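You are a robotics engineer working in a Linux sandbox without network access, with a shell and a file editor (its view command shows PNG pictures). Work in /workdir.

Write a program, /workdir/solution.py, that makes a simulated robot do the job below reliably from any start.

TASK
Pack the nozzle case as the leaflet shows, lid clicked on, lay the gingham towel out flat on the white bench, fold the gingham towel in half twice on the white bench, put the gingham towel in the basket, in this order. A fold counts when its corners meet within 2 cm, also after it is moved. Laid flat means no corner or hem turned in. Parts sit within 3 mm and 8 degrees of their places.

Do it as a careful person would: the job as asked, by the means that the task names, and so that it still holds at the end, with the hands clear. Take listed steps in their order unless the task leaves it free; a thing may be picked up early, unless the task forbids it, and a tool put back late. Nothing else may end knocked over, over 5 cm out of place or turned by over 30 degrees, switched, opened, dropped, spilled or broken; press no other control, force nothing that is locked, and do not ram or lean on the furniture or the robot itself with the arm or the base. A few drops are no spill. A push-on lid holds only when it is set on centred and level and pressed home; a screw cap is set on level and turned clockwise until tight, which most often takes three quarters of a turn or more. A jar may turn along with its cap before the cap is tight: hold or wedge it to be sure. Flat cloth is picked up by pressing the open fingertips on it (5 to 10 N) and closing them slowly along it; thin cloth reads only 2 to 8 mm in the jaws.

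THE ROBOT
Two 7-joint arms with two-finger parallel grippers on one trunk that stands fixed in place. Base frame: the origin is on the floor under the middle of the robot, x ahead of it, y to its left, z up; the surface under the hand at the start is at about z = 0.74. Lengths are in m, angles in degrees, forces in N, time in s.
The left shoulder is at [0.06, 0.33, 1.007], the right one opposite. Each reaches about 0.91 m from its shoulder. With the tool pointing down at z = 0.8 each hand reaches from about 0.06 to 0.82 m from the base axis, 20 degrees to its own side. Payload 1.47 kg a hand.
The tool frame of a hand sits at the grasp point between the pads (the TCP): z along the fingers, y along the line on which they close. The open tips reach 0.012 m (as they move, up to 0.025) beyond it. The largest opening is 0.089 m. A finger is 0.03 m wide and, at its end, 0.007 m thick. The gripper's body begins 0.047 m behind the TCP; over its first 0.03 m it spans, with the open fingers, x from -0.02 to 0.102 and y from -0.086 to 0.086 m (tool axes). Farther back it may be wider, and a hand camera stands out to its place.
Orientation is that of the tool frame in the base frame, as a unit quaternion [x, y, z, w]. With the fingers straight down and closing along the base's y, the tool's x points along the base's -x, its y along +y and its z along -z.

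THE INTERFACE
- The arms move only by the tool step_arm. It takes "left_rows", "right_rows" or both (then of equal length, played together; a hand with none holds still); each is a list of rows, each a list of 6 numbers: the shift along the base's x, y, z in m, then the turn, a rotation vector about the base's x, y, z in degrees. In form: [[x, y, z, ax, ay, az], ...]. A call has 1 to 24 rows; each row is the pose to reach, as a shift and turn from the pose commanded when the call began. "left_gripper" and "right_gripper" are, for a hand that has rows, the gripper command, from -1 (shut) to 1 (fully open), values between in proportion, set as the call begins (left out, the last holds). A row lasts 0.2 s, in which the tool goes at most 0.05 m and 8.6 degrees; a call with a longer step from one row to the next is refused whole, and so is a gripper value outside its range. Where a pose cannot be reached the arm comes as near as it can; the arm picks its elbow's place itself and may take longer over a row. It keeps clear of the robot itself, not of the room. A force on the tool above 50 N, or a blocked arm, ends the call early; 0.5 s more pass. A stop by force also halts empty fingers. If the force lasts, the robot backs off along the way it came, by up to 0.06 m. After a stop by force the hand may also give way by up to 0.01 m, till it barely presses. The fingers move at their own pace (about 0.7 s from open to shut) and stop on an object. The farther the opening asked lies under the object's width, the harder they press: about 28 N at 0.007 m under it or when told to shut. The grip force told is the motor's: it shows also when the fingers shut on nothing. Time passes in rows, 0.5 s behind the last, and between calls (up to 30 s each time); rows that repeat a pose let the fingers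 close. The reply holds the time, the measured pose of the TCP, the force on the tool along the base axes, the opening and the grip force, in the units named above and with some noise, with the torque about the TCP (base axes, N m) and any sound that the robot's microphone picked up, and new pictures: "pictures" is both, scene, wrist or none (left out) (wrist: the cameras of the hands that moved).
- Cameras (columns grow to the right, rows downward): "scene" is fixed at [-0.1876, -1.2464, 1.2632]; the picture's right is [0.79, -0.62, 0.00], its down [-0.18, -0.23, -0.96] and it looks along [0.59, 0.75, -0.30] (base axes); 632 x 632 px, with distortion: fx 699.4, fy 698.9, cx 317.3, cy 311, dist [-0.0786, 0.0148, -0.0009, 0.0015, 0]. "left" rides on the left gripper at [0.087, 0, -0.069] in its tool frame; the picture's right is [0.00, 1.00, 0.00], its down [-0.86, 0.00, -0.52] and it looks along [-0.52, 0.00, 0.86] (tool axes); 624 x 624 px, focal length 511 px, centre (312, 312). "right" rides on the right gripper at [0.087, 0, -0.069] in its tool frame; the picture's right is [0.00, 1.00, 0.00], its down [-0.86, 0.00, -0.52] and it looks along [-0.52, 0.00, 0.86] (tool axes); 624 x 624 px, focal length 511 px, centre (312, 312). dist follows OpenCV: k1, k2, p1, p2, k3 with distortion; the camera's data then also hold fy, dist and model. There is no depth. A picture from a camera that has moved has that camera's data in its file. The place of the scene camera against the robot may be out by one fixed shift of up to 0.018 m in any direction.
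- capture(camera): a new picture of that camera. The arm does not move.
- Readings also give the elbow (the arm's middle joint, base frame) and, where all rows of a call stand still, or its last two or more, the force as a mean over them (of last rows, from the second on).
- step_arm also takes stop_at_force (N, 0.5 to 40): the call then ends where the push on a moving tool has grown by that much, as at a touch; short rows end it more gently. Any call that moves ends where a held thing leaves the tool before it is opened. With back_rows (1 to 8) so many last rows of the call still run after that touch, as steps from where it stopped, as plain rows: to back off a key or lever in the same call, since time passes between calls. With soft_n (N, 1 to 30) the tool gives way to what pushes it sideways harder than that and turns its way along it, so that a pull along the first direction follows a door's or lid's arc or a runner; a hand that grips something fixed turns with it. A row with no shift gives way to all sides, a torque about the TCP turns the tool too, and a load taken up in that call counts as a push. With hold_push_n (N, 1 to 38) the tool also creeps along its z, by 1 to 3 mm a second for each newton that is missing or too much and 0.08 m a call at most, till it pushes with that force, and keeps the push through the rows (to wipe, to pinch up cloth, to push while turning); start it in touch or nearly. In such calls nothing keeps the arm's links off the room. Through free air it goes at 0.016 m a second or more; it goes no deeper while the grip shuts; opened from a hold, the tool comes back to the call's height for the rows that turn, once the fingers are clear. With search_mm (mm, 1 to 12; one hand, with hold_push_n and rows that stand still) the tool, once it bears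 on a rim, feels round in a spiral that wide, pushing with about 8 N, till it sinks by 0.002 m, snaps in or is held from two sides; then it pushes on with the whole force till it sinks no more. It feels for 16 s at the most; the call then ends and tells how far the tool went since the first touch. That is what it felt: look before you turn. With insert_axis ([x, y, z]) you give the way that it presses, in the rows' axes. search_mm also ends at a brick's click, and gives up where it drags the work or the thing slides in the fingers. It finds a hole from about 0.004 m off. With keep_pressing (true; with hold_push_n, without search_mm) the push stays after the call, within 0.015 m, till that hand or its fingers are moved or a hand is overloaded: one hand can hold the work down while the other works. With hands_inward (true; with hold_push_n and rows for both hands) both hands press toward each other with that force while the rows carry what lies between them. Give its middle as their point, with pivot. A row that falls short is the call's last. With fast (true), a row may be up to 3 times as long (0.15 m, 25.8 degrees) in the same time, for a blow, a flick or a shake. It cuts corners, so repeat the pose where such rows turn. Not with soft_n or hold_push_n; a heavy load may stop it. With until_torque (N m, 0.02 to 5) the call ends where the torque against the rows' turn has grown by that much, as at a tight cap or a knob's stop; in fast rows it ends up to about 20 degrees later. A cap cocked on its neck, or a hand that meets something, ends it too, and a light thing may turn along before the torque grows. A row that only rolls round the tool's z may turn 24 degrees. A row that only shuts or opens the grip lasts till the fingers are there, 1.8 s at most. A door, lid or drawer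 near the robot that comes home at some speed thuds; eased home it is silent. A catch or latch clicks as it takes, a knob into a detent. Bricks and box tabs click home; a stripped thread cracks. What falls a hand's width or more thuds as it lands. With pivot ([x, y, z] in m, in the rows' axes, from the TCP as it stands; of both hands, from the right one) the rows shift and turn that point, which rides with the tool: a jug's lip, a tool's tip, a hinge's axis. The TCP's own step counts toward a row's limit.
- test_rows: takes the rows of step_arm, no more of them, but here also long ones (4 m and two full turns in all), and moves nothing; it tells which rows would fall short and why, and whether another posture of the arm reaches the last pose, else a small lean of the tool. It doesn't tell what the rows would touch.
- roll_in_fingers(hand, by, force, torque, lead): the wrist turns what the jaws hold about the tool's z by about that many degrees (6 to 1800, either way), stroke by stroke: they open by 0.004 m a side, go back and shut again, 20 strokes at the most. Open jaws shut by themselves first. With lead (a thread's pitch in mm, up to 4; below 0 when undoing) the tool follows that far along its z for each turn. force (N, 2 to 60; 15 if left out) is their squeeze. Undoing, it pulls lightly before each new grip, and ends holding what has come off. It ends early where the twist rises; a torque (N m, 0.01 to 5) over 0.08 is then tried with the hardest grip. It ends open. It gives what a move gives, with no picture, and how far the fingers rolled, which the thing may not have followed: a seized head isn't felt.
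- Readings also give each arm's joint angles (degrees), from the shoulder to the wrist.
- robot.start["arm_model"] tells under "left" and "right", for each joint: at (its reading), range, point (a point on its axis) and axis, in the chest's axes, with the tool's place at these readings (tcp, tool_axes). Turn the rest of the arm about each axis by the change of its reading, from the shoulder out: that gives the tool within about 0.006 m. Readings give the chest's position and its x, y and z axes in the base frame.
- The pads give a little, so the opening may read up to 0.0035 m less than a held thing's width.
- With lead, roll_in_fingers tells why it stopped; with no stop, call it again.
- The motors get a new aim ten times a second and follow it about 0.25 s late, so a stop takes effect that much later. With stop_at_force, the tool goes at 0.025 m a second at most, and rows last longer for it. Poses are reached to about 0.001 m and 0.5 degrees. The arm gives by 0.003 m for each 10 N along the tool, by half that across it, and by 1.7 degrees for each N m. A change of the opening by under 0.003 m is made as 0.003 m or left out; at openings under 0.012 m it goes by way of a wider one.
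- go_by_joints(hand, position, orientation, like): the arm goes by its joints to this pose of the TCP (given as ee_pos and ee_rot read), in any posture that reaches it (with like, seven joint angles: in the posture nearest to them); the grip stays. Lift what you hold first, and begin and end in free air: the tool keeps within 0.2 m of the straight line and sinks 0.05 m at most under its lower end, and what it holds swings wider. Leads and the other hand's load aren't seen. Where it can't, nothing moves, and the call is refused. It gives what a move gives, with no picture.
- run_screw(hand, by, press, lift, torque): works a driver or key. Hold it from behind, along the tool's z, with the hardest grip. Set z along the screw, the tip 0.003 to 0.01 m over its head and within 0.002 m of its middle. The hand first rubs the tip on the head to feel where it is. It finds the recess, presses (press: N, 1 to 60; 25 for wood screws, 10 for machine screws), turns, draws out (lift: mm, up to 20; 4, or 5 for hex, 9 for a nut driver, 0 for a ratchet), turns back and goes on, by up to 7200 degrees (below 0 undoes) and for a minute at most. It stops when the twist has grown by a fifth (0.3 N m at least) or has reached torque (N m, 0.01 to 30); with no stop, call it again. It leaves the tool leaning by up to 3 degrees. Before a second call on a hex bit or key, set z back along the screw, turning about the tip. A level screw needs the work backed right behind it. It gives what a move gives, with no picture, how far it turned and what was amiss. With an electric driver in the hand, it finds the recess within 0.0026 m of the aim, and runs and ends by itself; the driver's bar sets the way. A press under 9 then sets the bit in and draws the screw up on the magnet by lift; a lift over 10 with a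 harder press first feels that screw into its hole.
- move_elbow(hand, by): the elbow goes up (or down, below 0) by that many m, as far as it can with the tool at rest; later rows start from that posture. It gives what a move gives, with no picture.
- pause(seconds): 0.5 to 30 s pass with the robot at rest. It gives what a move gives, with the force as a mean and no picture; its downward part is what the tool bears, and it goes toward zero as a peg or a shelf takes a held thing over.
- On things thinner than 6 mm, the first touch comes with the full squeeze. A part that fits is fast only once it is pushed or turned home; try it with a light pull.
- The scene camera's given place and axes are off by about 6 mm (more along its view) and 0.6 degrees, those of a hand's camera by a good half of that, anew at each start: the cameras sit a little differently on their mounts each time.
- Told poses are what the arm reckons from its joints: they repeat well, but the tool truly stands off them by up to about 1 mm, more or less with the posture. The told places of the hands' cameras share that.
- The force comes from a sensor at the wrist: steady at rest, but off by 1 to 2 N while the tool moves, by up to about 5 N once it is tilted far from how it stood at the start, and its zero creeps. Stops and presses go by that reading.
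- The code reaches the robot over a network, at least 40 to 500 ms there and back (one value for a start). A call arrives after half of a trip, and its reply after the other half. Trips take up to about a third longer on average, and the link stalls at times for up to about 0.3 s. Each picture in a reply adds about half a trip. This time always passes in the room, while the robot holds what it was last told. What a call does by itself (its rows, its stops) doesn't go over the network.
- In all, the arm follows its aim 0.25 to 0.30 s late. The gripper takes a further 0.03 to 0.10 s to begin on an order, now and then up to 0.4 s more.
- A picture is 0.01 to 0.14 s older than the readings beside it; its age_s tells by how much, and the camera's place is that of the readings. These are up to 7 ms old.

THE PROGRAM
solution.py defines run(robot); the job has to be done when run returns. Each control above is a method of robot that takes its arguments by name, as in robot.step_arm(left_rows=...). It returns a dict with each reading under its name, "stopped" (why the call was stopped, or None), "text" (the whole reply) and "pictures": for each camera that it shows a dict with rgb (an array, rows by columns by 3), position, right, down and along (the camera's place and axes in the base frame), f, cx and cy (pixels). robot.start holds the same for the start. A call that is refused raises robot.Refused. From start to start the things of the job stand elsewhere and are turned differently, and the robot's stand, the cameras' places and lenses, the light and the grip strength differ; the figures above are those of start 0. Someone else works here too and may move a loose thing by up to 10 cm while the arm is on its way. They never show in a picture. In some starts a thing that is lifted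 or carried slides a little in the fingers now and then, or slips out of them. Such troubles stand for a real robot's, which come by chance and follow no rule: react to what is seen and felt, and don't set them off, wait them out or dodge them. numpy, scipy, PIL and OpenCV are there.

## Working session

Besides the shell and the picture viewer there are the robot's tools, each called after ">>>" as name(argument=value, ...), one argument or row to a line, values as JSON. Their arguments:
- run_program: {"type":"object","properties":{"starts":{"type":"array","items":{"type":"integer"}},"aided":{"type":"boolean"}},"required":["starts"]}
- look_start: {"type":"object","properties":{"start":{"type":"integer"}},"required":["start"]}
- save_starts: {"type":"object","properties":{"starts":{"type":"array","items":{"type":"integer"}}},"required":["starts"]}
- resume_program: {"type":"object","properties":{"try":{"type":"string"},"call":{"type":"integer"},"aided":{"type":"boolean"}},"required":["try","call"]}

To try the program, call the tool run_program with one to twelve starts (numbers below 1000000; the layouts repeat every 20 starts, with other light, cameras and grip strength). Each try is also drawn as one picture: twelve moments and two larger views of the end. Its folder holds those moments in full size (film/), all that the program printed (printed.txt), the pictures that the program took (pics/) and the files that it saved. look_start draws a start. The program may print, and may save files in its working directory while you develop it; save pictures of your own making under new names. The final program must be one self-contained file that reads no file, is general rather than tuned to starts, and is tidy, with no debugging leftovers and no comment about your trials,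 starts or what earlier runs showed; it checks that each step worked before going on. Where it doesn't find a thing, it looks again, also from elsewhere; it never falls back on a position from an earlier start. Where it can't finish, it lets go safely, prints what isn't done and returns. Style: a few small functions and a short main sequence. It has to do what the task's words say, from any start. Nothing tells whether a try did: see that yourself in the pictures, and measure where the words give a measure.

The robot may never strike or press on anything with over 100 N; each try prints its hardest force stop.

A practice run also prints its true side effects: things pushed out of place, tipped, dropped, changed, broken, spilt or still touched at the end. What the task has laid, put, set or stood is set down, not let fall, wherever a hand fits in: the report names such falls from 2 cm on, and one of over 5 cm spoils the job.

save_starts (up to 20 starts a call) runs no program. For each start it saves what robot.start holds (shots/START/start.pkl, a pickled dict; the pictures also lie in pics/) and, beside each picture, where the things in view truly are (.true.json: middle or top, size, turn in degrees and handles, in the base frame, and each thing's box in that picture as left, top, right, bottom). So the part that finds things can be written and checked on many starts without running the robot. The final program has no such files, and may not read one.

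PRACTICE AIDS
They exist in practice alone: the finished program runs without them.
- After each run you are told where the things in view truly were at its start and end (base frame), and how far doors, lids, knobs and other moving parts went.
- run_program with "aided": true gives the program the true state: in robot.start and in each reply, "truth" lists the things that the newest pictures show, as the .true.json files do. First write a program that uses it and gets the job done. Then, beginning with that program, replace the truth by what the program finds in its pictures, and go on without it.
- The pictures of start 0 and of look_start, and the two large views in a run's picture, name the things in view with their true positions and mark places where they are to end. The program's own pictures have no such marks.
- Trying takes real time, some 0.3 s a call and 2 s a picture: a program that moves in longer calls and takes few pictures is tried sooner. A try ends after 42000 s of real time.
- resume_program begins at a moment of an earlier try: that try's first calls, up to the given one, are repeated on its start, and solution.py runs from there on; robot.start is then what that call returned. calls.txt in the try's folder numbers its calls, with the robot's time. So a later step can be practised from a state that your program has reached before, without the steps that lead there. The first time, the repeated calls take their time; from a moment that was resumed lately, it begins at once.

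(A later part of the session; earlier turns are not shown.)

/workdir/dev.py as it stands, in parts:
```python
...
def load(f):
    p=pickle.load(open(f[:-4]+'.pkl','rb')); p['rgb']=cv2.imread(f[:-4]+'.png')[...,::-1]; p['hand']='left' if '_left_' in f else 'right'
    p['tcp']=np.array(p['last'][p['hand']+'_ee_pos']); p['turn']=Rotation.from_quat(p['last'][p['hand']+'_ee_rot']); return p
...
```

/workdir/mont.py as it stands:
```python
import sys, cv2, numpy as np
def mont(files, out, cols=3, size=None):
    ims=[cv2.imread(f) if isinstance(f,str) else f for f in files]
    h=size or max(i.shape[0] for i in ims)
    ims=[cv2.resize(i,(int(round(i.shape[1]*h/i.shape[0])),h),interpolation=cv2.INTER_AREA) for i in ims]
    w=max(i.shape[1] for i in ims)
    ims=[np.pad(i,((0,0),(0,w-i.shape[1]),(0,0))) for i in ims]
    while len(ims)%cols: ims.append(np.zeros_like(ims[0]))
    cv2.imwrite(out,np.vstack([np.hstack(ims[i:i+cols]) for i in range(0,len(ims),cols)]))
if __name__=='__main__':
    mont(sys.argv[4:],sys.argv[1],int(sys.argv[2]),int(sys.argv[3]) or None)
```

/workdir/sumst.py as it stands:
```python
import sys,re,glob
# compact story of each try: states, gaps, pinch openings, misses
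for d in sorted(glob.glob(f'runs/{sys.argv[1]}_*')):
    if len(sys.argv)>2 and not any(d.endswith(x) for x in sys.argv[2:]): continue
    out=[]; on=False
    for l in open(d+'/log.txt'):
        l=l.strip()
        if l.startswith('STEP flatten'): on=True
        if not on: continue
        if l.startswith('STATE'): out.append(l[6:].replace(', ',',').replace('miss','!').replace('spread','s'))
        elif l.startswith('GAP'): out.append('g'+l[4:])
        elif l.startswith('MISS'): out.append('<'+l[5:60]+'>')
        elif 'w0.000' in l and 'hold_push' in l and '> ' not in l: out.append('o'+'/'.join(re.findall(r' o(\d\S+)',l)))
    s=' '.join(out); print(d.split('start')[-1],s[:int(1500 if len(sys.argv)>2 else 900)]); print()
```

>>> run_program(
  starts=[1101,1102,1106,1107,1110,1111,1112,1113,1114,1116,1117,1118],
  aided=true,
)

```text
start 1101: the program ran to its end; ended at 382 s after 214 calls; force stops 0; side effects: none; picture: runs/026_start1101/film.png
truly, at the start (base frame, m): nozzle case middle [0.554, -0.339, 0.76], turned -91.0 degrees; large piping nozzle middle [0.471, -0.272, 0.764], turned -91.0 degrees; large piping nozzle middle [0.405, -0.314, 0.764], turned -91.0 degrees; large piping nozzle middle [0.469, -0.358, 0.764], turned -91.0 degrees; large piping nozzle middle [0.402, -0.4, 0.764], turned -91.0 degrees; small piping nozzle middle [0.406, -0.271, 0.759], turned -91.0 degrees; small piping nozzle middle [0.47, -0.315, 0.759], turned -91.0 degrees; small piping nozzle middle [0.404, -0.357, 0.759], turned -91.0 degrees; small piping nozzle middle [0.467, -0.401, 0.759], turned -91.0 degrees; nozzle case lid middle [0.639, -0.341, 0.769], turned -91.0 degrees; gingham towel middle [0.504, 0.023, 0.762], its own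 corners [[0.491, 0.047, 0.741], [0.573, -0.1, 0.745], [0.424, -0.082, 0.741], [0.467, 0.193, 0.761]], 21% lying open; white bench top [0.646, 0.045, 0.74], turned -90.0 degrees; basket top [0.504, 0.457, 0.745], turned -90.0 degrees; draining tray middle [0.514, -0.338, 0.744], turned -91.0 degrees; nozzle leaflet middle [0.842, 0.038, 0.873], turned -80.0 degrees; basket middle [0.504, 0.457, 0.762], turned -90.0 degrees
truly, at the end (base frame, m): nozzle case middle [0.554, -0.339, 0.76], turned -91.0 degrees; large piping nozzle middle [0.471, -0.272, 0.764], turned -91.0 degrees; large piping nozzle middle [0.405, -0.314, 0.764], turned -91.0 degrees; large piping nozzle middle [0.469, -0.358, 0.764], turned -91.0 degrees; large piping nozzle middle [0.402, -0.4, 0.764], turned -91.0 degrees; small piping nozzle middle [0.406, -0.271, 0.759], turned -91.0 degrees; small piping nozzle middle [0.47, -0.315, 0.759], turned -91.0 degrees; small piping nozzle middle [0.404, -0.357, 0.759], turned -91.0 degrees; small piping nozzle middle [0.467, -0.401, 0.759], turned -91.0 degrees; nozzle case lid middle [0.639, -0.341, 0.769], turned -91.0 degrees; gingham towel middle [0.499, 0.445, 0.751], its own corners [[0.602, 0.361, 0.746], [0.602, 0.36, 0.748], [0.603, 0.356, 0.754], [0.615, 0.374, 0.756]], 25% lying open; basket top [0.504, 0.458, 0.745], turned -90.0 degrees; draining tray middle [0.514, -0.338, 0.744], turned -91.0 degrees; basket middle [0.504, 0.458, 0.762], turned -90.0 degrees
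The case is packed and shut, and the towel lies folded in the basket.

start 1102: the program ran to its end; ended at 444 s after 254 calls; force stops 0; side effects: none; picture: runs/026_start1102/film.png
truly, at the start (base frame, m): nozzle case middle [0.555, -0.355, 0.76], turned -86.0 degrees; large piping nozzle middle [0.465, -0.297, 0.764], turned -86.0 degrees; large piping nozzle middle [0.403, -0.344, 0.764], turned -86.0 degrees; large piping nozzle middle [0.471, -0.382, 0.764], turned -86.0 degrees; large piping nozzle middle [0.41, -0.43, 0.764], turned -86.0 degrees; small piping nozzle middle [0.4, -0.301, 0.759], turned -86.0 degrees; small piping nozzle middle [0.468, -0.339, 0.759], turned -86.0 degrees; small piping nozzle middle [0.406, -0.387, 0.759], turned -86.0 degrees; small piping nozzle middle [0.474, -0.425, 0.759], turned -86.0 degrees; nozzle case lid middle [0.639, -0.349, 0.769], turned -86.0 degrees; gingham towel middle [0.504, 0.023, 0.762], its own corners [[0.491, 0.048, 0.741], [0.573, -0.1, 0.745], [0.424, -0.082, 0.741], [0.467, 0.193, 0.761]], 21% lying open; white bench top [0.646, 0.045, 0.74], turned -90.0 degrees; draining tray middle [0.515, -0.358, 0.744], turned -86.0 degrees
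truly, at the end (base frame, m): nozzle case middle [0.555, -0.355, 0.76], turned -86.0 degrees; large piping nozzle middle [0.465, -0.297, 0.764], turned -86.0 degrees; large piping nozzle middle [0.403, -0.344, 0.764], turned -86.0 degrees; large piping nozzle middle [0.471, -0.382, 0.764], turned -86.0 degrees; large piping nozzle middle [0.41, -0.43, 0.764], turned -86.0 degrees; small piping nozzle middle [0.4, -0.301, 0.759], turned -86.0 degrees; small piping nozzle middle [0.468, -0.339, 0.759], turned -86.0 degrees; small piping nozzle middle [0.406, -0.387, 0.759], turned -86.0 degrees; small piping nozzle middle [0.474, -0.425, 0.759], turned -86.0 degrees; nozzle case lid middle [0.639, -0.349, 0.769], turned -86.0 degrees; gingham towel middle [0.485, 0.381, 0.749], its own corners [[0.606, 0.324, 0.747], [0.604, 0.32, 0.75], [0.608, 0.323, 0.752], [0.606, 0.325, 0.76]], 26% lying open; basket top [0.489, 0.399, 0.745], turned -79.0 degrees; draining tray middle [0.515, -0.358, 0.744], turned -86.0 degrees; basket middle [0.489, 0.399, 0.762], turned -79.0 degrees
The case is packed and shut, and the towel lies folded in the basket.

start 1106: the program ran to its end; ended at 477 s after 245 calls; force stops 0; side effects: none; picture: runs/026_start1106/film.png
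truly, at the start (base frame, m): nozzle case middle [0.503, -0.208, 0.76], turned -94.0 degrees; large piping nozzle middle [0.423, -0.138, 0.764], turned -94.0 degrees; large piping nozzle middle [0.355, -0.177, 0.764], turned -94.0 degrees; large piping nozzle middle [0.417, -0.224, 0.764], turned -94.0 degrees; large piping nozzle middle [0.35, -0.263, 0.764], turned -94.0 degrees; small piping nozzle middle [0.358, -0.134, 0.759], turned -94.0 degrees; small piping nozzle middle [0.42, -0.181, 0.759], turned -94.0 degrees; small piping nozzle middle [0.352, -0.22, 0.759], turned -94.0 degrees; small piping nozzle middle [0.415, -0.267, 0.759], turned -94.0 degrees; nozzle case lid middle [0.588, -0.213, 0.769], turned -94.0 degrees; gingham towel middle [0.454, 0.123, 0.762], its own corners [[0.441, 0.147, 0.741], [0.523, 0.0, 0.745], [0.374, 0.018, 0.741], [0.417, 0.293, 0.761]], 21% lying open; white bench top [0.596, 0.145, 0.74], turned -90.0 degrees; basket top [0.476, 0.564, 0.745], turned -90.0 degrees; draining tray middle [0.464, -0.205, 0.744], turned -94.0 degrees; nozzle leaflet middle [0.773, 0.165, 0.873], turned -100.0 degrees
truly, at the end (base frame, m): nozzle case middle [0.503, -0.208, 0.76], turned -94.0 degrees; large piping nozzle middle [0.423, -0.138, 0.764], turned -94.0 degrees; large piping nozzle middle [0.355, -0.177, 0.764], turned -94.0 degrees; large piping nozzle middle [0.417, -0.224, 0.764], turned -94.0 degrees; large piping nozzle middle [0.35, -0.263, 0.764], turned -94.0 degrees; small piping nozzle middle [0.358, -0.134, 0.759], turned -94.0 degrees; small piping nozzle middle [0.42, -0.181, 0.759], turned -94.0 degrees; small piping nozzle middle [0.352, -0.22, 0.759], turned -94.0 degrees; small piping nozzle middle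 [0.415, -0.267, 0.759], turned -94.0 degrees; nozzle case lid middle [0.588, -0.213, 0.769], turned -94.0 degrees; gingham towel middle [0.475, 0.549, 0.749], its own corners [[0.584, 0.471, 0.75], [0.575, 0.46, 0.746], [0.578, 0.459, 0.752], [0.579, 0.465, 0.761]], 26% lying open; white bench top [0.596, 0.145, 0.74], turned -90.0 degrees; basket top [0.476, 0.564, 0.745], turned -90.0 degrees; draining tray middle [0.464, -0.205, 0.744], turned -94.0 degrees; basket middle [0.476, 0.564, 0.762], turned -90.0 degrees
The case is packed and shut, and the towel lies folded in the basket.

start 1107: the program ran to its end; ended at 621 s after 377 calls; force stops 0; side effects: none; picture: runs/026_start1107/film.png
truly, at the start (base frame, m): nozzle case middle [0.501, -0.234, 0.76], turned -92.0 degrees; large piping nozzle middle [0.418, -0.167, 0.764], turned -92.0 degrees; large piping nozzle middle [0.352, -0.208, 0.764], turned -92.0 degrees; large piping nozzle middle [0.415, -0.253, 0.764], turned -92.0 degrees; large piping nozzle middle [0.349, -0.294, 0.764], turned -92.0 degrees; small piping nozzle middle [0.353, -0.165, 0.759], turned -92.0 degrees; small piping nozzle middle [0.417, -0.21, 0.759], turned -92.0 degrees; small piping nozzle middle [0.35, -0.251, 0.759], turned -92.0 degrees; small piping nozzle middle [0.414, -0.296, 0.759], turned -92.0 degrees; nozzle case lid middle [0.586, -0.237, 0.769], turned -92.0 degrees; gingham towel middle [0.454, 0.123, 0.762], its own corners [[0.441, 0.147, 0.741], [0.523, 0.0, 0.745], [0.374, 0.018, 0.741], [0.417, 0.293, 0.761]], 21% lying open; white bench top [0.596, 0.145, 0.74], turned -90.0 degrees; basket top [0.471, 0.506, 0.745], turned -98.0 degrees; draining tray middle [0.461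, -0.233, 0.744], turned -92.0 degrees; nozzle leaflet middle [0.778, 0.161, 0.873], turned -90.0 degrees; basket middle [0.471, 0.506, 0.762], turned -98.0 degrees
truly, at the end (base frame, m): nozzle case middle [0.499, -0.233, 0.76], turned -92.0 degrees; large piping nozzle middle [0.416, -0.166, 0.764], turned -92.0 degrees; large piping nozzle middle [0.35, -0.208, 0.764], turned -92.0 degrees; large piping nozzle middle [0.413, -0.252, 0.764], turned -92.0 degrees; large piping nozzle middle [0.347, -0.294, 0.764], turned -92.0 degrees; small piping nozzle middle [0.351, -0.165, 0.759], turned -92.0 degrees; small piping nozzle middle [0.415, -0.209, 0.759], turned -92.0 degrees; small piping nozzle middle [0.348, -0.251, 0.759], turned -92.0 degrees; small piping nozzle middle [0.412, -0.295, 0.759], turned -92.0 degrees; nozzle case lid middle [0.584, -0.236, 0.769], turned -92.0 degrees; gingham towel middle [0.452, 0.066, 0.743], its own corners [[0.556, -0.025, 0.742], [0.565, -0.012, 0.744], [0.568, -0.014, 0.747], [0.573, 0.018, 0.749]], 27% lying open; white bench top [0.596, 0.145, 0.74], turned -90.0 degrees; basket top [0.471, 0.506, 0.745], turned -98.0 degrees; draining tray middle [0.459, -0.232, 0.744], turned -92.0 degrees; nozzle leaflet middle [0.778, 0.161, 0.873], turned -90.0 degrees; basket middle [0.471, 0.506, 0.762], turned -98.0 degrees
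timeout

start 1110: the program ran to its end; ended at 431 s after 222 calls; force stops 0; side effects: none; picture: runs/026_start1110/film.png
truly, at the start (base frame, m): nozzle case middle [0.554, -0.278, 0.76], turned -92.0 degrees; large piping nozzle middle [0.472, -0.21, 0.764], turned -92.0 degrees; large piping nozzle middle [0.405, -0.25, 0.764], turned -92.0 degrees; large piping nozzle middle [0.468, -0.296, 0.764], turned -92.0 degrees; large piping nozzle middle [0.401, -0.336, 0.764], turned -92.0 degrees; small piping nozzle middle [0.407, -0.207, 0.759], turned -92.0 degrees; small piping nozzle middle [0.47, -0.253, 0.759], turned -92.0 degrees; small piping nozzle middle [0.403, -0.293, 0.759], turned -92.0 degrees; small piping nozzle middle [0.466, -0.339, 0.759], turned -92.0 degrees; nozzle case lid middle [0.639, -0.281, 0.769], turned -92.0 degrees; gingham towel middle [0.504, 0.073, 0.762], its own corners [[0.491, 0.097, 0.741], [0.573, -0.05, 0.745], [0.424, -0.032, 0.741], [0.467, 0.243, 0.761]], 21% lying open; white bench top [0.646, 0.095, 0.74], turned -90.0 degrees; draining tray middle [0.514, -0.276, 0.744], turned -92.0 degrees; basket middle [0.479, 0.448, 0.762], turned -85.0 degrees; nozzle leaflet middle [0.805, 0.079, 0.873], turned -83.0 degrees
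truly, at the end (base frame, m): nozzle case middle [0.554, -0.278, 0.76], turned -92.0 degrees; large piping nozzle middle [0.472, -0.21, 0.764], turned -92.0 degrees; large piping nozzle middle [0.405, -0.25, 0.764], turned -92.0 degrees; large piping nozzle middle [0.468, -0.296, 0.764], turned -92.0 degrees; large piping nozzle middle [0.401, -0.336, 0.764], turned -92.0 degrees; small piping nozzle middle [0.407, -0.207, 0.759], turned -92.0 degrees; small piping nozzle middle [0.47, -0.253, 0.759], turned -92.0 degrees; small piping nozzle middle [0.403, -0.293, 0.759], turned -92.0 degrees; small piping nozzle middle [0.466, -0.339, 0.759], turned -92.0 degrees; nozzle case lid middle [0.639, -0.281, 0.769], turned -92.0 degrees; gingham towel middle [0.476, 0.434, 0.749], its own corners [[0.586, 0.364, 0.746], [0.589, 0.361, 0.748], [0.591, 0.363, 0.755], [0.594, 0.369, 0.756]], 26% lying open; white bench top [0.646, 0.095, 0.74], turned -90.0 degrees; basket top [0.479, 0.448, 0.745], turned -85.0 degrees; draining tray middle [0.514, -0.276, 0.744], turned -92.0 degrees; basket middle [0.479, 0.448, 0.762], turned -85.0 degrees
The case is packed and shut, and the towel lies folded in the basket.

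start 1111: the program ran to its end; ended at 368 s after 200 calls; force stops 0; side effects: none; picture: runs/026_start1111/film.png
truly, at the start (base frame, m): nozzle case middle [0.501, -0.28, 0.76], turned -90.0 degrees; large piping nozzle middle [0.416, -0.216, 0.764], turned -90.0 degrees; large piping nozzle middle [0.351, -0.259, 0.764], turned -90.0 degrees; large piping nozzle middle [0.416, -0.302, 0.764], turned -90.0 degrees; large piping nozzle middle [0.351, -0.345, 0.764], turned -90.0 degrees; small piping nozzle middle [0.351, -0.216, 0.759], turned -90.0 degrees; small piping nozzle middle [0.416, -0.259, 0.759], turned -90.0 degrees; small piping nozzle middle [0.351, -0.302, 0.759], turned -90.0 degrees; small piping nozzle middle [0.416, -0.345, 0.759], turned -90.0 degrees; nozzle case lid middle [0.586, -0.28, 0.769], turned -90.0 degrees; gingham towel middle [0.454, 0.073, 0.762], its own corners [[0.441, 0.097, 0.741], [0.523, -0.05, 0.745], [0.374, -0.032, 0.741], [0.417, 0.243, 0.761]], 21% lying open; white bench top [0.596, 0.095, 0.74], turned -90.0 degrees; basket top [0.441, 0.454, 0.745], turned -99.0 degrees; draining tray middle [0.461, -0.28, 0.744], turned -90.0 degrees; nozzle leaflet middle [0.78, 0.11, 0.873], turned -105.0 degrees; basket middle [0.441, 0.454, 0.762], turned -99.0 degrees
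truly, at the end (base frame, m): nozzle case middle [0.501, -0.28, 0.76], turned -90.0 degrees; large piping nozzle middle [0.416, -0.216, 0.764], turned -90.0 degrees; large piping nozzle middle [0.351, -0.259, 0.764], turned -90.0 degrees; large piping nozzle middle [0.416, -0.302, 0.764], turned -90.0 degrees; large piping nozzle middle [0.351, -0.345, 0.764], turned -90.0 degrees; small piping nozzle middle [0.351, -0.216, 0.759], turned -90.0 degrees; small piping nozzle middle [0.416, -0.259, 0.759], turned -90.0 degrees; small piping nozzle middle [0.351, -0.302, 0.759], turned -90.0 degrees; small piping nozzle middle [0.416, -0.345, 0.759], turned -90.0 degrees; nozzle case lid middle [0.586, -0.28, 0.769], turned -90.0 degrees; gingham towel middle [0.456, 0.007, 0.743], its own corners [[0.571, 0.153, 0.742], [0.558, 0.165, 0.746], [0.566, -0.149, 0.748], [0.57, -0.142, 0.749]], 48% lying open; white bench top [0.596, 0.095, 0.74], turned -90.0 degrees; basket top [0.441, 0.454, 0.745], turned -99.0 degrees; draining tray middle [0.461, -0.28, 0.744], turned -90.0 degrees; basket middle [0.441, 0.454, 0.762], turned -99.0 degrees; nozzle leaflet middle [0.78, 0.11, 0.873], turned -105.0 degrees
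timeout

start 1112: the program ran to its end; ended at 410 s after 235 calls; force stops 0; side effects: none; picture: runs/026_start1112/film.png
truly, at the start (base frame, m): nozzle case middle [0.605, -0.347, 0.76], turned -91.0 degrees; large piping nozzle middle [0.521, -0.281, 0.764], turned -91.0 degrees; large piping nozzle middle [0.455, -0.323, 0.764], turned -91.0 degrees; large piping nozzle middle [0.52, -0.367, 0.764], turned -91.0 degrees; large piping nozzle middle [0.454, -0.409, 0.764], turned -91.0 degrees; small piping nozzle middle [0.456, -0.28, 0.759], turned -91.0 degrees; small piping nozzle middle [0.52, -0.324, 0.759], turned -91.0 degrees; small piping nozzle middle [0.455, -0.366, 0.759], turned -91.0 degrees; small piping nozzle middle [0.519, -0.41, 0.759], turned -91.0 degrees; nozzle case lid middle [0.69, -0.348, 0.769], turned -91.0 degrees; gingham towel middle [0.554, -0.027, 0.762], its own corners [[0.541, -0.003, 0.741], [0.623, -0.15, 0.745], [0.474, -0.132, 0.741], [0.517, 0.143, 0.761]], 21% lying open; white bench top [0.696, -0.005, 0.74], turned -90.0 degrees; draining tray middle [0.565, -0.346, 0.744], turned -91.0 degrees; basket middle [0.534, 0.402, 0.762], turned -83.0 degrees
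truly, at the end (base frame, m): nozzle case middle [0.605, -0.347, 0.76], turned -91.0 degrees; large piping nozzle middle [0.521, -0.281, 0.764], turned -91.0 degrees; large piping nozzle middle [0.455, -0.323, 0.764], turned -91.0 degrees; large piping nozzle middle [0.52, -0.367, 0.764], turned -91.0 degrees; large piping nozzle middle [0.454, -0.409, 0.764], turned -91.0 degrees; small piping nozzle middle [0.456, -0.28, 0.759], turned -91.0 degrees; small piping nozzle middle [0.52, -0.324, 0.759], turned -91.0 degrees; small piping nozzle middle [0.455, -0.366, 0.759], turned -91.0 degrees; small piping nozzle middle [0.519, -0.41, 0.759], turned -91.0 degrees; nozzle case lid middle [0.69, -0.348, 0.769], turned -91.0 degrees; gingham towel middle [0.528, 0.389, 0.749], its own corners [[0.638, 0.325, 0.746], [0.632, 0.311, 0.746], [0.648, 0.32, 0.75], [0.651, 0.322, 0.753]], 26% lying open; white bench top [0.696, -0.005, 0.74], turned -90.0 degrees; basket top [0.534, 0.403, 0.745], turned -83.0 degrees; draining tray middle [0.565, -0.346, 0.744], turned -91.0 degrees; basket middle [0.534, 0.403, 0.762], turned -83.0 degrees
The case is packed and shut, and the towel lies folded in the basket.

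start 1113: the program ran to its end; ended at 342 s after 201 calls; force stops 0; side effects: none; picture: runs/026_start1113/film.png
truly, at the start (base frame, m): nozzle case middle [0.453, -0.385, 0.76], turned -93.0 degrees; large piping nozzle middle [0.372, -0.316, 0.764], turned -93.0 degrees; large piping nozzle middle [0.305, -0.355, 0.764], turned -93.0 degrees; large piping nozzle middle [0.367, -0.402, 0.764], turned -93.0 degrees; large piping nozzle middle [0.3, -0.441, 0.764], turned -93.0 degrees; small piping nozzle middle [0.307, -0.312, 0.759], turned -93.0 degrees; small piping nozzle middle [0.37, -0.359, 0.759], turned -93.0 degrees; small piping nozzle middle [0.302, -0.398, 0.759], turned -93.0 degrees; small piping nozzle middle [0.365, -0.445, 0.759], turned -93.0 degrees; nozzle case lid middle [0.538, -0.39, 0.769], turned -93.0 degrees; gingham towel middle [0.404, -0.027, 0.762], its own corners [[0.391, -0.002, 0.741], [0.473, -0.15, 0.745], [0.324, -0.132, 0.741], [0.367, 0.143, 0.761]], 21% lying open; white bench top [0.546, -0.005, 0.74], turned -90.0 degrees; basket top [0.399, 0.371, 0.745], turned -89.0 degrees; draining tray middle [0.413, -0.383, 0.744], turned -93.0 degrees; nozzle leaflet middle [0.716, -0.041, 0.873], turned -84.0 degrees
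truly, at the end (base frame, m): nozzle case middle [0.453, -0.385, 0.76], turned -93.0 degrees; large piping nozzle middle [0.372, -0.316, 0.764], turned -93.0 degrees; large piping nozzle middle [0.305, -0.355, 0.764], turned -93.0 degrees; large piping nozzle middle [0.367, -0.402, 0.764], turned -93.0 degrees; large piping nozzle middle [0.3, -0.441, 0.764], turned -93.0 degrees; small piping nozzle middle [0.307, -0.312, 0.759], turned -93.0 degrees; small piping nozzle middle [0.37, -0.359, 0.759], turned -93.0 degrees; small piping nozzle middle [0.302, -0.398, 0.759], turned -93.0 degrees; small piping nozzle middle [0.365, -0.445, 0.759], turned -93.0 degrees; nozzle case lid middle [0.538, -0.39, 0.769], turned -93.0 degrees; gingham towel middle [0.402, 0.002, 0.744], its own corners [[0.509, 0.152, 0.742], [0.508, 0.15, 0.741], [0.522, -0.135, 0.741], [0.521, -0.13, 0.746]], 45% lying open; white bench top [0.546, -0.005, 0.74], turned -90.0 degrees; basket top [0.399, 0.371, 0.745], turned -89.0 degrees; draining tray middle [0.413, -0.383, 0.744], turned -93.0 degrees; basket middle [0.399, 0.371, 0.762], turned -89.0 degrees; nozzle leaflet middle [0.716, -0.041, 0.873], turned -84.0 degrees
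timeout

start 1114: the program ran to its end; ended at 426 s after 223 calls; force stops 0; side effects: none; picture: runs/026_start1114/film.png
truly, at the start (base frame, m): nozzle case middle [0.651, -0.28, 0.76], turned -90.0 degrees; large piping nozzle middle [0.566, -0.216, 0.764], turned -90.0 degrees; large piping nozzle middle [0.501, -0.259, 0.764], turned -90.0 degrees; large piping nozzle middle [0.566, -0.302, 0.764], turned -90.0 degrees; large piping nozzle middle [0.501, -0.345, 0.764], turned -90.0 degrees; small piping nozzle middle [0.501, -0.216, 0.759], turned -90.0 degrees; small piping nozzle middle [0.566, -0.259, 0.759], turned -90.0 degrees; small piping nozzle middle [0.501, -0.302, 0.759], turned -90.0 degrees; small piping nozzle middle [0.566, -0.345, 0.759], turned -90.0 degrees; nozzle case lid middle [0.736, -0.28, 0.769], turned -90.0 degrees; gingham towel middle [0.604, 0.073, 0.762], its own corners [[0.591, 0.097, 0.741], [0.673, -0.05, 0.745], [0.524, -0.032, 0.741], [0.567, 0.243, 0.761]], 21% lying open; white bench top [0.746, 0.095, 0.74], turned -90.0 degrees; draining tray middle [0.611, -0.28, 0.744], turned -90.0 degrees
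truly, at the end (base frame, m): nozzle case middle [0.651, -0.28, 0.76], turned -90.0 degrees; large piping nozzle middle [0.566, -0.216, 0.764], turned -90.0 degrees; large piping nozzle middle [0.501, -0.259, 0.764], turned -90.0 degrees; large piping nozzle middle [0.566, -0.302, 0.764], turned -90.0 degrees; large piping nozzle middle [0.501, -0.345, 0.764], turned -90.0 degrees; small piping nozzle middle [0.501, -0.216, 0.759], turned -90.0 degrees; small piping nozzle middle [0.566, -0.259, 0.759], turned -90.0 degrees; small piping nozzle middle [0.501, -0.302, 0.759], turned -90.0 degrees; small piping nozzle middle [0.566, -0.345, 0.759], turned -90.0 degrees; nozzle case lid middle [0.736, -0.28, 0.769], turned -90.0 degrees; gingham towel middle [0.588, 0.489, 0.749], its own corners [[0.702, 0.41, 0.757], [0.702, 0.472, 0.766], [0.697, 0.41, 0.751], [0.692, 0.408, 0.757]], 25% lying open; basket top [0.592, 0.502, 0.745], turned -88.0 degrees; draining tray middle [0.611, -0.28, 0.744], turned -90.0 degrees; basket middle [0.592, 0.502, 0.762], turned -88.0 degrees
The case is packed and shut, and the towel lies folded in the basket.

start 1116: the program ran to its end; ended at 419 s after 208 calls; force stops 0; side effects: none; picture: runs/026_start1116/film.png
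truly, at the start (base frame, m): nozzle case middle [0.601, -0.38, 0.76], turned -90.0 degrees; large piping nozzle middle [0.516, -0.316, 0.764], turned -90.0 degrees; large piping nozzle middle [0.451, -0.359, 0.764], turned -90.0 degrees; large piping nozzle middle [0.516, -0.402, 0.764], turned -90.0 degrees; large piping nozzle middle [0.451, -0.445, 0.764], turned -90.0 degrees; small piping nozzle middle [0.451, -0.316, 0.759], turned -90.0 degrees; small piping nozzle middle [0.516, -0.359, 0.759], turned -90.0 degrees; small piping nozzle middle [0.451, -0.402, 0.759], turned -90.0 degrees; small piping nozzle middle [0.516, -0.445, 0.759], turned -90.0 degrees; nozzle case lid middle [0.686, -0.38, 0.769], turned -90.0 degrees; gingham towel middle [0.554, -0.027, 0.762], its own corners [[0.541, -0.003, 0.741], [0.623, -0.15, 0.745], [0.474, -0.132, 0.741], [0.517, 0.143, 0.761]], 21% lying open; white bench top [0.696, -0.005, 0.74], turned -90.0 degrees; draining tray middle [0.561, -0.38, 0.744], turned -90.0 degrees; basket middle [0.541, 0.351, 0.762], turned -99.0 degrees
truly, at the end (base frame, m): nozzle case middle [0.592, -0.378, 0.76], turned -89.0 degrees; large piping nozzle middle [0.506, -0.315, 0.764], turned -89.0 degrees; large piping nozzle middle [0.441, -0.359, 0.764], turned -89.0 degrees; large piping nozzle middle [0.507, -0.401, 0.764], turned -89.0 degrees; large piping nozzle middle [0.443, -0.445, 0.764], turned -89.0 degrees; small piping nozzle middle [0.441, -0.316, 0.759], turned -89.0 degrees; small piping nozzle middle [0.506, -0.358, 0.759], turned -89.0 degrees; small piping nozzle middle [0.442, -0.402, 0.759], turned -89.0 degrees; small piping nozzle middle [0.508, -0.444, 0.759], turned -89.0 degrees; nozzle case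 lid middle [0.677, -0.377, 0.769], turned -89.0 degrees; gingham towel middle [0.567, -0.052, 0.743], its own corners [[0.697, 0.132, 0.765], [0.641, -0.271, 0.744], [0.425, -0.285, 0.742], [0.436, 0.165, 0.741]], 84% lying open; white bench top [0.696, -0.005, 0.74], turned -90.0 degrees; basket top [0.541, 0.351, 0.745], turned -99.0 degrees; draining tray middle [0.552, -0.379, 0.744], turned -89.0 degrees; basket middle [0.541, 0.351, 0.762], turned -99.0 degrees; nozzle leaflet middle [0.901, -0.041, 0.873], turned -83.0 degrees
timeout

start 1117: the program ran to its end; ended at 401 s after 226 calls; force stops 0; side effects: none; picture: runs/026_start1117/film.png
truly, at the start (base frame, m): nozzle case middle [0.552, -0.269, 0.76], turned -89.0 degrees; large piping nozzle middle [0.466, -0.206, 0.764], turned -89.0 degrees; large piping nozzle middle [0.402, -0.25, 0.764], turned -89.0 degrees; large piping nozzle middle [0.467, -0.292, 0.764], turned -89.0 degrees; large piping nozzle middle [0.403, -0.336, 0.764], turned -89.0 degrees; small piping nozzle middle [0.401, -0.207, 0.759], turned -89.0 degrees; small piping nozzle middle [0.467, -0.249, 0.759], turned -89.0 degrees; small piping nozzle middle [0.402, -0.293, 0.759], turned -89.0 degrees; small piping nozzle middle [0.468, -0.335, 0.759], turned -89.0 degrees; nozzle case lid middle [0.637, -0.268, 0.769], turned -89.0 degrees; gingham towel middle [0.504, 0.073, 0.762], its own corners [[0.491, 0.097, 0.741], [0.573, -0.05, 0.745], [0.424, -0.032, 0.741], [0.467, 0.243, 0.761]], 21% lying open; white bench top [0.646, 0.095, 0.74], turned -90.0 degrees; draining tray middle [0.512, -0.27, 0.744], turned -89.0 degrees; basket middle [0.499, 0.455, 0.762], turned -88.0 degrees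; nozzle leaflet middle [0.86, 0.108, 0.873], turned -93.0 degrees
truly, at the end (base frame, m): nozzle case middle [0.552, -0.269, 0.76], turned -89.0 degrees; large piping nozzle middle [0.466, -0.206, 0.764], turned -89.0 degrees; large piping nozzle middle [0.402, -0.25, 0.764], turned -89.0 degrees; large piping nozzle middle [0.467, -0.292, 0.764], turned -89.0 degrees; large piping nozzle middle [0.403, -0.336, 0.764], turned -89.0 degrees; small piping nozzle middle [0.372, -0.201, 0.759], turned -89.0 degrees; small piping nozzle middle [0.467, -0.249, 0.759], turned -89.0 degrees; small piping nozzle middle [0.402, -0.293, 0.759], turned -89.0 degrees; small piping nozzle middle [0.468, -0.335, 0.759], turned -89.0 degrees; nozzle case lid middle [0.637, -0.268, 0.769], turned -89.0 degrees; gingham towel middle [0.494, 0.44, 0.749], its own corners [[0.604, 0.363, 0.746], [0.604, 0.36, 0.747], [0.605, 0.361, 0.749], [0.607, 0.365, 0.756]], 25% lying open; basket top [0.499, 0.459, 0.745], turned -88.0 degrees; draining tray middle [0.512, -0.27, 0.744], turned -89.0 degrees; basket middle [0.499, 0.459, 0.762], turned -88.0 degrees
The case is packed and shut, and the towel lies folded in the basket.

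start 1118: the program ran to its end; ended at 413 s after 213 calls; force stops 0; side effects: none; picture: runs/026_start1118/film.png
truly, at the start (base frame, m): nozzle case middle [0.45, -0.24, 0.76], turned -89.0 degrees; large piping nozzle middle [0.365, -0.176, 0.764], turned -89.0 degrees; large piping nozzle middle [0.3, -0.22, 0.764], turned -89.0 degrees; large piping nozzle middle [0.366, -0.262, 0.764], turned -89.0 degrees; large piping nozzle middle [0.301, -0.306, 0.764], turned -89.0 degrees; small piping nozzle middle [0.3, -0.177, 0.759], turned -89.0 degrees; small piping nozzle middle [0.365, -0.219, 0.759], turned -89.0 degrees; small piping nozzle middle [0.301, -0.263, 0.759], turned -89.0 degrees; small piping nozzle middle [0.366, -0.305, 0.759], turned -89.0 degrees; nozzle case lid middle [0.535, -0.239, 0.769], turned -89.0 degrees; gingham towel middle [0.404, 0.123, 0.762], its own corners [[0.391, 0.147, 0.741], [0.473, 0.0, 0.745], [0.324, 0.018, 0.741], [0.367, 0.293, 0.761]], 21% lying open; white bench top [0.546, 0.145, 0.74], turned -90.0 degrees; nozzle leaflet middle [0.714, 0.114, 0.873], turned -99.0 degrees; draining tray middle [0.41, -0.24, 0.744], turned -89.0 degrees
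truly, at the end (base frame, m): nozzle case middle [0.45, -0.24, 0.76], turned -89.0 degrees; large piping nozzle middle [0.365, -0.176, 0.764], turned -89.0 degrees; large piping nozzle middle [0.3, -0.22, 0.764], turned -89.0 degrees; large piping nozzle middle [0.366, -0.262, 0.764], turned -89.0 degrees; large piping nozzle middle [0.301, -0.306, 0.764], turned -89.0 degrees; small piping nozzle middle [0.3, -0.177, 0.759], turned -89.0 degrees; small piping nozzle middle [0.365, -0.219, 0.759], turned -89.0 degrees; small piping nozzle middle [0.301, -0.263, 0.759], turned -89.0 degrees; small piping nozzle middle [0.366, -0.305, 0.759], turned -89.0 degrees; nozzle case lid middle [0.535, -0.239, 0.769], turned -89.0 degrees; gingham towel middle [0.405, 0.025, 0.743], its own corners [[0.514, 0.171, 0.746], [0.51, 0.17, 0.744], [0.52, -0.12, 0.744], [0.524, -0.118, 0.75]], 45% lying open; white bench top [0.546, 0.145, 0.74], turned -90.0 degrees; draining tray middle [0.41, -0.24, 0.744], turned -89.0 degrees; basket middle [0.413, 0.528, 0.762], turned -89.0 degrees; nozzle leaflet middle [0.714, 0.114, 0.873], turned -99.0 degrees
timeout
```

```bash
cd /workdir && sed -i 's/else 420)/else 900)/' sumst.py && python3 sumst.py 026; grep -h "LIFTED\|^TEST" runs/026_*/log.txt | paste - - | head -40
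```

```text
1101 start [280,159,314,31] [14,11,7,16] 0.211 o1.9/1.9 g370 sf1 [465,303,410,315] [4,8,6,6] 0.908 wiped [464,303,410,314] [5,8,6,7] 0.907 o2.9/2.6 g452 sn1 [472,303,471,312] [5,6,6,2] 0.997 wiped [476,308,475,317] [2,4,5,1] 1.006 flat [475,307,472,312] [2,4,5,6] 1.005 o2.6/2.6 fold1 [313,237,315,237] [2,4,5,3] 0.511 o4.5/2.6 testA [305,237,285,237] [5,6,5,9] 0.491 o2.9/2.9 testB [296,236,293,238] [4,4,13,8] 0.495 o4.5/4.5 fold2 [147,237,164,233] [4,10,15,8] 0.271 fold2 [147,236,165,233] [5,10,15,8] 0.272 o3.8 basket [153,229,122,239]

1102 start [281,160,316,32] [14,11,7,15] 0.212 o1.6/3.2 g371 sf1 [467,278,423,318] [3,8,12,4] 0.917 wiped [468,277,424,316] [3,9,12,5] 0.917 o2.4/5.6 g449 sn1 [468,306,475,314] [3,4,6,2] 0.998 wiped [472,311,477,319] [2,3,5,2] 1.011 wiped [473,311,475,316] [3,2,5,2] 1.010 flat [471,310,474,310] [2,2,5,8] 1.006 o2.4/2.4 fold1 [312,238,315,236] [2,5,6,3] 0.512 o6.0/7.9 testA [307,237,313,235] [2,5,6,4] 0.507 o4.3/2.4 testB [290,233,307,235] [4,5,6,3] 0.487 o4.8/4.8 <fold_again missed a layer of the towel> fold2! [283,233,300,234] [3,6,7,5] 0.475 o6.0/5.3 fold2 [151,239,154,237] [4,8,6,3] 0.259 fold2 [150,240,154,237] [5,9,5,3] 0.260 o4.0 basket [153,233,152,231]

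1106 start [280,155,316,30] [12,15,8,18] 0.212 o1.6/1.6 g370 sf1 [465,307,466,313] [2,6,4,2] 0.983 wiped [464,307,467,313] [2,6,4,2] 0.983 o2.4/2.4 g449 sn1 [475,296,476,309] [5,9,4,2] 0.998 wiped [473,309,476,315] [2,6,4,2] 1.008 flat [470,310,471,310] [3,7,4,4] 1.004 o0.0/2.4 <fold_once missed a layer of the towel> fold1! [451,309,466,308] [3,7,5,5] 0.979 o2.4/2.9 fold1 [309,234,313,238] [2,7,4,6] 0.508 o3.2/5.1 testA [311,235,308,226] [4,7,3,9] 0.502 o2.4/4.0 testB [294,233,310,228] [4,6,5,9] 0.491 o3.5/6.1 fold2 [153,238,162,234] [3,4,7,5] 0.258 fold2 [153,239,161,235] [2,5,7,5] 0.259 o4.0 basket [150,235,159,231]

1107 start [281,158,315,31] [13,11,9,15] 0.212 o1.5/2.4 g370 sf1 [465,267,413,318] [2,11,18,2] 0.902 wiped [464,266,413,317] [3,11,18,2] 0.902 o2.4/1.5 g455 sn1 [472,310,474,317] [4,1,6,1] 1.002 wiped [476,313,478,320] [2,1,4,2] 1.011 wiped [475,313,477,318] [3,1,5,1] 1.010 flat [474,312,476,313] [2,1,4,5] 1.008 o2.4/2.4 fold1 [315,237,316,238] [1,4,5,2] 0.511 o2.4/2.9 testA [306,230,302,237] [5,6,9,9] 0.503 o7.3/5.5 testB [291,228,305,239] [5,5,10,8] 0.495 o2.4/9.2 <fold_again missed a layer of the towel> fold2! [285,228,309,233] [5,4,10,5] 0.486 o3.5/3.5 fold2 [150,230,171,235] [7,5,17,6] 0.267 fold2 [151,231,171,234] [7,5,16,6] 0.267 <take_crease missed the crease> fold2! [153,231,174,233] [7,3,15,9] 0.270 <take_crease missed the crease> fold2!! [156,230,175,231] [7,4,14,6] 0.270 <take_crease missed the crease> fold2!!! [155,231,174,232] [7,3,13,8] 0.268 <take_crease missed the crease> fol

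1110 start [282,157,316,29] [12,11,7,15] 0.210 o1.7/4.8 g370 sf1 [461,291,415,312] [5,10,9,7] 0.896 wiped [460,291,414,314] [5,9,9,7] 0.896 o2.4/2.0 g452 sn1 [471,305,472,310] [6,3,5,3] 0.994 wiped [478,312,458,315] [2,1,6,3] 0.985 wiped [475,310,464,314] [2,2,7,2] 0.994 flat [476,309,464,307] [2,1,8,8] 0.995 o2.4/2.4 fold1 [313,238,316,238] [2,5,4,3] 0.510 o4.4/6.5 testA [304,236,310,235] [5,5,4,2] 0.501 o4.1/2.7 testB [284,233,308,234] [6,7,7,3] 0.485 o6.5/8.5 fold2 [151,238,156,238] [5,9,6,2] 0.262 fold2 [149,238,156,239] [5,9,6,2] 0.262 o4.1 basket [151,236,152,228]

1111 start [282,159,317,32] [13,11,8,15] 0.213 o1.6/2.4 g371 sf1 [465,303,427,319] [4,9,7,6] 0.942 wiped [470,307,438,319] [3,7,8,5] 0.966 o2.9/2.4 g450 sn1 [468,307,467,313] [4,9,9,3] 1.005 wiped [473,308,477,320] [3,5,7,1] 1.015 flat [475,307,474,312] [3,4,6,7] 1.014 o2.4/2.4 fold1 [311,239,317,240] [1,6,4,2] 0.514 o4.0/4.0 testA [302,239,300,239] [6,5,4,9] 0.504 o2.9/3.2 testB [281,236,296,239] [6,8,6,10] 0.485 o2.9/3.2 <fold_again missed a layer of the towel> fold2! [281,236,297,237] [7,7,7,9] 0.487

1112 start [281,157,317,30] [13,12,7,16] 0.212 o1.5/2.4 g371 sf1 [460,275,413,317] [4,17,8,6] 0.880 tease1 [470,288,416,316] [4,11,7,5] 0.901 wiped [468,286,415,316] [4,12,8,6] 0.900 o2.4/2.4 g458 sn1 [477,289,473,306] [5,7,7,3] 0.956 wiped [475,309,477,317] [5,4,6,1] 1.015 wiped [475,307,476,317] [5,3,6,1] 1.011 flat [475,309,472,308] [4,2,5,8] 1.010 o2.4/2.4 fold1 [315,237,312,238] [2,4,6,6] 0.515 o3.2/5.3 testA [307,236,303,236] [2,5,6,8] 0.505 o4.1/3.6 testB [284,234,288,232] [4,7,5,7] 0.472 o5.6/4.1 fold2 [170,238,152,240] [8,18,7,2] 0.278 fold2 [172,237,152,240] [8,18,7,3] 0.278 o3.6 basket [153,236,155,232]

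1113 start [281,158,314,30] [12,10,7,15] 0.210 o1.6/2.4 g372 sf1 [462,289,384,311] [3,11,19,3] 0.889 wiped [460,289,383,310] [4,10,19,3] 0.886 o2.9/1.9 g466 sn1 [472,312,475,308] [5,1,2,2] 0.995 wiped [470,312,477,316] [3,1,2,2] 0.998 flat [473,311,474,312] [2,2,3,6] 1.001 o2.9/2.4 fold1 [311,239,314,237] [3,5,4,3] 0.508 o4.0/4.0 testA [309,238,297,235] [4,6,4,5] 0.495 o3.2/6.5 testB [292,233,314,235] [4,5,7,3] 0.492 o2.9/2.4 <fold_again missed a layer of the towel> fold2! [258,235,282,236] [5,6,8,4] 0.445

1114 start [279,158,315,31] [14,10,7,16] 0.209 o1.6/2.3 g370 sf1 [461,307,408,312] [6,7,8,7] 0.904 wiped [461,307,407,313] [5,7,8,7] 0.901 o2.3/2.8 g452 sn1 [467,309,462,310] [5,8,7,3] 0.990 wiped [473,306,459,315] [3,5,10,3] 0.982 wiped [475,306,456,316] [2,5,9,2] 0.986 flat [473,306,458,309] [2,4,9,7] 0.985 o2.3/2.8 fold1 [314,235,314,228] [3,1,4,6] 0.502 o3.9/6.4 testA [308,235,296,233] [4,2,4,7] 0.490 o3.2/2.3 testB [291,225,288,236] [2,3,11,7] 0.472 o6.9/4.4 fold2 [156,236,146,238] [4,2,4,9] 0.254 fold2 [156,236,146,238] [4,2,5,9] 0.254 o4.4 basket [147,233,150,232]

1116 start [281,159,316,30] [13,11,8,15] 0.212 o1.6/3.6 g371 sf1 [460,296,410,314] [5,8,4,7] 0.893 wiped [461,295,411,313] [5,8,4,7] 0.892 o2.8/2.4 g451 sn1 [479,292,469,302] [3,3,5,3] 0.949 wiped [478,294,473,299] [3,3,5,3] 0.951 o8.8/2.4 g443 sn-1 [474,305,463,304] [6,6,5,10] 0.998 wiped [467,314,473,316] [5,4,1,3] 0.997 wiped [469,311,476,313] [6,5,2,3] 1.001 flat [476,312,468,308] [5,6,3,11] 1.005 o2.4/2.4 <fold_once a pose was out of reach> <lay a pose was out of reach> fold1!! [277,310,236,311] [8,6,3,9] 0.552 fold1!! [277,310,236,311] [7,6,3,9] 0.552 o2.8/2.4 g415 sf1 [460,261,456,242] [18,6,3,6] 0.829 tease0 [464,261,453,252] [15,6,3,9] 0.843 wiped [464,253,452,257] [14,10,4,15] 0.850

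1117 start [280,160,316,31] [13,11,7,16] 0.212 o1.6/2.9 g370 sf1 [466,260,414,315] [3,14,12,4] 0.871 tease1 [469,269,420,317] [4,9,9,4] 0.886 wiped [469,271,418,317] [4,9,8,2] 0.886 o2.3/2.3 g459 sn1 [470,302,478,311] [4,9,4,1] 1.001 wiped [477,306,478,317] [3,4,5,1] 1.012 flat [476,307,472,309] [2,4,4,8] 1.007 o3.6/2.3 fold1 [314,237,318,237] [2,5,3,2] 0.513 o5.2/4.4 testA [310,236,313,237] [3,5,4,3] 0.509 o3.6/2.9 testB [286,236,301,238] [3,6,6,3] 0.482 o5.7/6.0 fold2 [150,239,155,242] [4,6,7,2] 0.261 fold2 [153,238,154,240] [4,6,8,2] 0.261 o4.7 basket [152,234,152,231]

1118 start [280,155,315,32] [13,14,9,18] 0.212 o1.6/3.5 g372 sf1 [470,293,441,317] [3,6,4,4] 0.942 wiped [467,294,440,318] [2,8,4,4] 0.941 o2.6/6.4 g450 sn1 [465,305,474,313] [4,9,4,3] 0.999 wiped [471,308,476,316] [2,6,4,2] 1.006 wiped [469,308,473,315] [3,6,3,3] 1.004 flat [470,307,474,310] [3,6,4,7] 1.004 o2.6/2.6 fold1 [314,238,317,239] [1,4,4,1] 0.511 o6.1/2.9 testA [307,236,313,234] [4,5,4,2] 0.502 o5.1/3.5 testB [283,236,304,236] [5,7,5,2] 0.480 o4.8/3.2 <fold_again missed a layer of the towel> fold2! [277,237,293,236] [3,7,5,3] 0.468

TEST A 5 0.037 8	LIFTED A 2.9 2.6
TEST B -5 0.042 15	LIFTED B 2.9 2.9
TEST A 5 0.042 15	LIFTED A 6.0 3.6
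TEST B -5 0.037 8	LIFTED B 4.3 2.4
TEST A 5 0.042 15	LIFTED A 3.2 5.1
TEST B -5 0.037 8	LIFTED B 2.4 4.0
TEST A 5 0.037 8	LIFTED A 2.4 2.9
TEST B -5 0.042 15	LIFTED B 2.4 5.3
TEST A 5 0.042 15	LIFTED A 4.4 2.4
TEST B -5 0.037 8	LIFTED B 4.1 2.7
TEST A 5 0.037 8	LIFTED A 2.4 2.9
TEST B -5 0.042 15	LIFTED B 2.9 3.2
TEST A 5 0.042 15	LIFTED A 2.7 5.3
TEST B -5 0.037 8	LIFTED B 4.1 2.7
TEST A 5 0.037 8	LIFTED A 4.0 4.0
TEST B -5 0.042 15	LIFTED B 3.2 4.3
TEST A 5 0.042 15	LIFTED A 2.3 2.3
TEST B -5 0.037 8	LIFTED B 3.2 2.3
TEST A 5 0.037 8	LIFTED A 5.2 4.4
TEST B -5 0.042 15	LIFTED B 3.6 2.9
TEST A 5 0.042 15	LIFTED A 6.1 2.9
TEST B -5 0.037 8	LIFTED B 4.8 2.9
```

```bash
cd /workdir && ls -l --time-style=full-iso runs/026_*/log.txt | awk '{print $7,$9}'; grep -h "real=" runs/026_start1107/log.txt | sed -n '1p;10p;20p;$p'; ls runs/026_start1110 | grep _x; python3 t_p2.py 026
```

```text
03:54:24.988355821 runs/026_start1101/log.txt
04:07:08.644383732 runs/026_start1102/log.txt
04:08:05.832385822 runs/026_start1106/log.txt
04:14:33.152332321 runs/026_start1107/log.txt
04:01:26.944371243 runs/026_start1110/log.txt
03:48:58.736343897 runs/026_start1111/log.txt
03:52:31.844351686 runs/026_start1112/log.txt
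03:47:31.972340726 runs/026_start1113/log.txt
03:56:04.876359472 runs/026_start1114/log.txt
03:42:54.444775642 runs/026_start1116/log.txt
03:58:24.940364591 runs/026_start1117/log.txt
04:01:56.552372325 runs/026_start1118/log.txt
LOOK 001_left_overview t= 16.6 real=127 mountq 0.91
LOOK 010_left_overview t= 195.9 real=3097 mountq 0.91
LOOK 040_left_look_around t= 452.9 real=8592 mountq 0.91
LOOK 051_left_overview t= 616.8 real=9530 mountq 0.91
013_left_xA_w18.pkl
013_left_xA_w18.png
014_left_xA_w00.pkl
014_left_xA_w00.png
016_left_xA_up.pkl
016_left_xA_up.png
018_left_xB_w12.pkl
018_left_xB_w12.png
019_left_xB_w00.pkl
019_left_xB_w00.png
021_left_xB_up.pkl
021_left_xB_up.png
023_left_xR_w17.pkl
023_left_xR_w17.png
024_left_xR_w00.pkl
024_left_xR_w00.png
026 1101 outer [16 19] inner [16 19] inset o/i 17 29 off o/i -1 -6 4.5/4.5 3.8/4.5 3.8/4.5 -> 30
026 1102 outer [14 12] inner [13 12] inset o/i 26 25 off o/i -2 -2 4.8/4.8 4.8/2.4 4.8/2.4 -> MISS
026 1106 outer [19 21] inner [20 20] inset o/i 29 34 off o/i -1 1 3.5/6.1 3.5/4.0 3.5/4.0 -> 28
026 1107 outer [14 18] inner [16 16] inset o/i 32 25 off o/i -4 0 2.4/9.2 2.4/8.8 2.4/8.8 -> MISS
026 1110 outer [17 14] inner [17 13] inset o/i 28 24 off o/i -2 -3 6.5/8.5 4.1/8.2 4.1/8.2 -> 8
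026 1111 outer [12  8] inner [12  8] inset o/i 17 28 off o/i -1 1 2.9/3.2 2.4/3.2 2.4/3.2 -> MISS
026 1112 outer [6 4] inner [ 7 -3] inset o/i 30 28 off o/i 0 -15 5.6/4.1 5.6/4.1 5.6/4.1 -> 29
026 1113 outer [19 17] inner [18 16] inset o/i 29 30 off o/i -3 -0 2.9/2.4 2.9/2.4 2.9/2.4 -> MISS
026 1114 outer [10  7] inner [4 7] inset o/i 36 33 off o/i 2 -5 6.9/4.4 3.7/3.9 3.7/3.9 -> 15
026 1117 outer [10 11] inner [ 9 11] inset o/i 29 26 off o/i -0 -0 5.7/6.0 3.1/6.0 3.1/6.0 -> 13
026 1118 outer [12 10] inner [12  8] inset o/i 28 25 off o/i -1 -0 4.8/3.2 4.8/2.9 4.8/2.9 -> MISS
```

```bash
cd /workdir && cat > t_x.py <<'E'
import sys,glob,cv2,numpy as np,pickle
from mont import mont
ims=[]
for f in sys.argv[3:]:
    im=cv2.imread(f); p=pickle.load(open(f[:-4]+'.pkl','rb'))
    im=im[170:450,172:452]; im=cv2.resize(im,(330,330),interpolation=cv2.INTER_CUBIC)
    im=np.clip(im*(235/np.percentile(im,97)),0,255).astype(np.uint8)
    cv2.putText(im,f.split('/')[1][-2:]+' '+f.split('left_')[-1][:-4]+' %.1f'%(p['last']['left_opening']*1000),(4,18),0,0.6,(255,0,0),2); ims.append(im)
mont(ims,sys.argv[1],int(sys.argv[2]))
E
python3 t_x.py v/x1.png 6 $(for s in 1107 1110 1114; do ls runs/026_start$s/*_x[AB]_*.png; done)
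```

```text
(no output)
```

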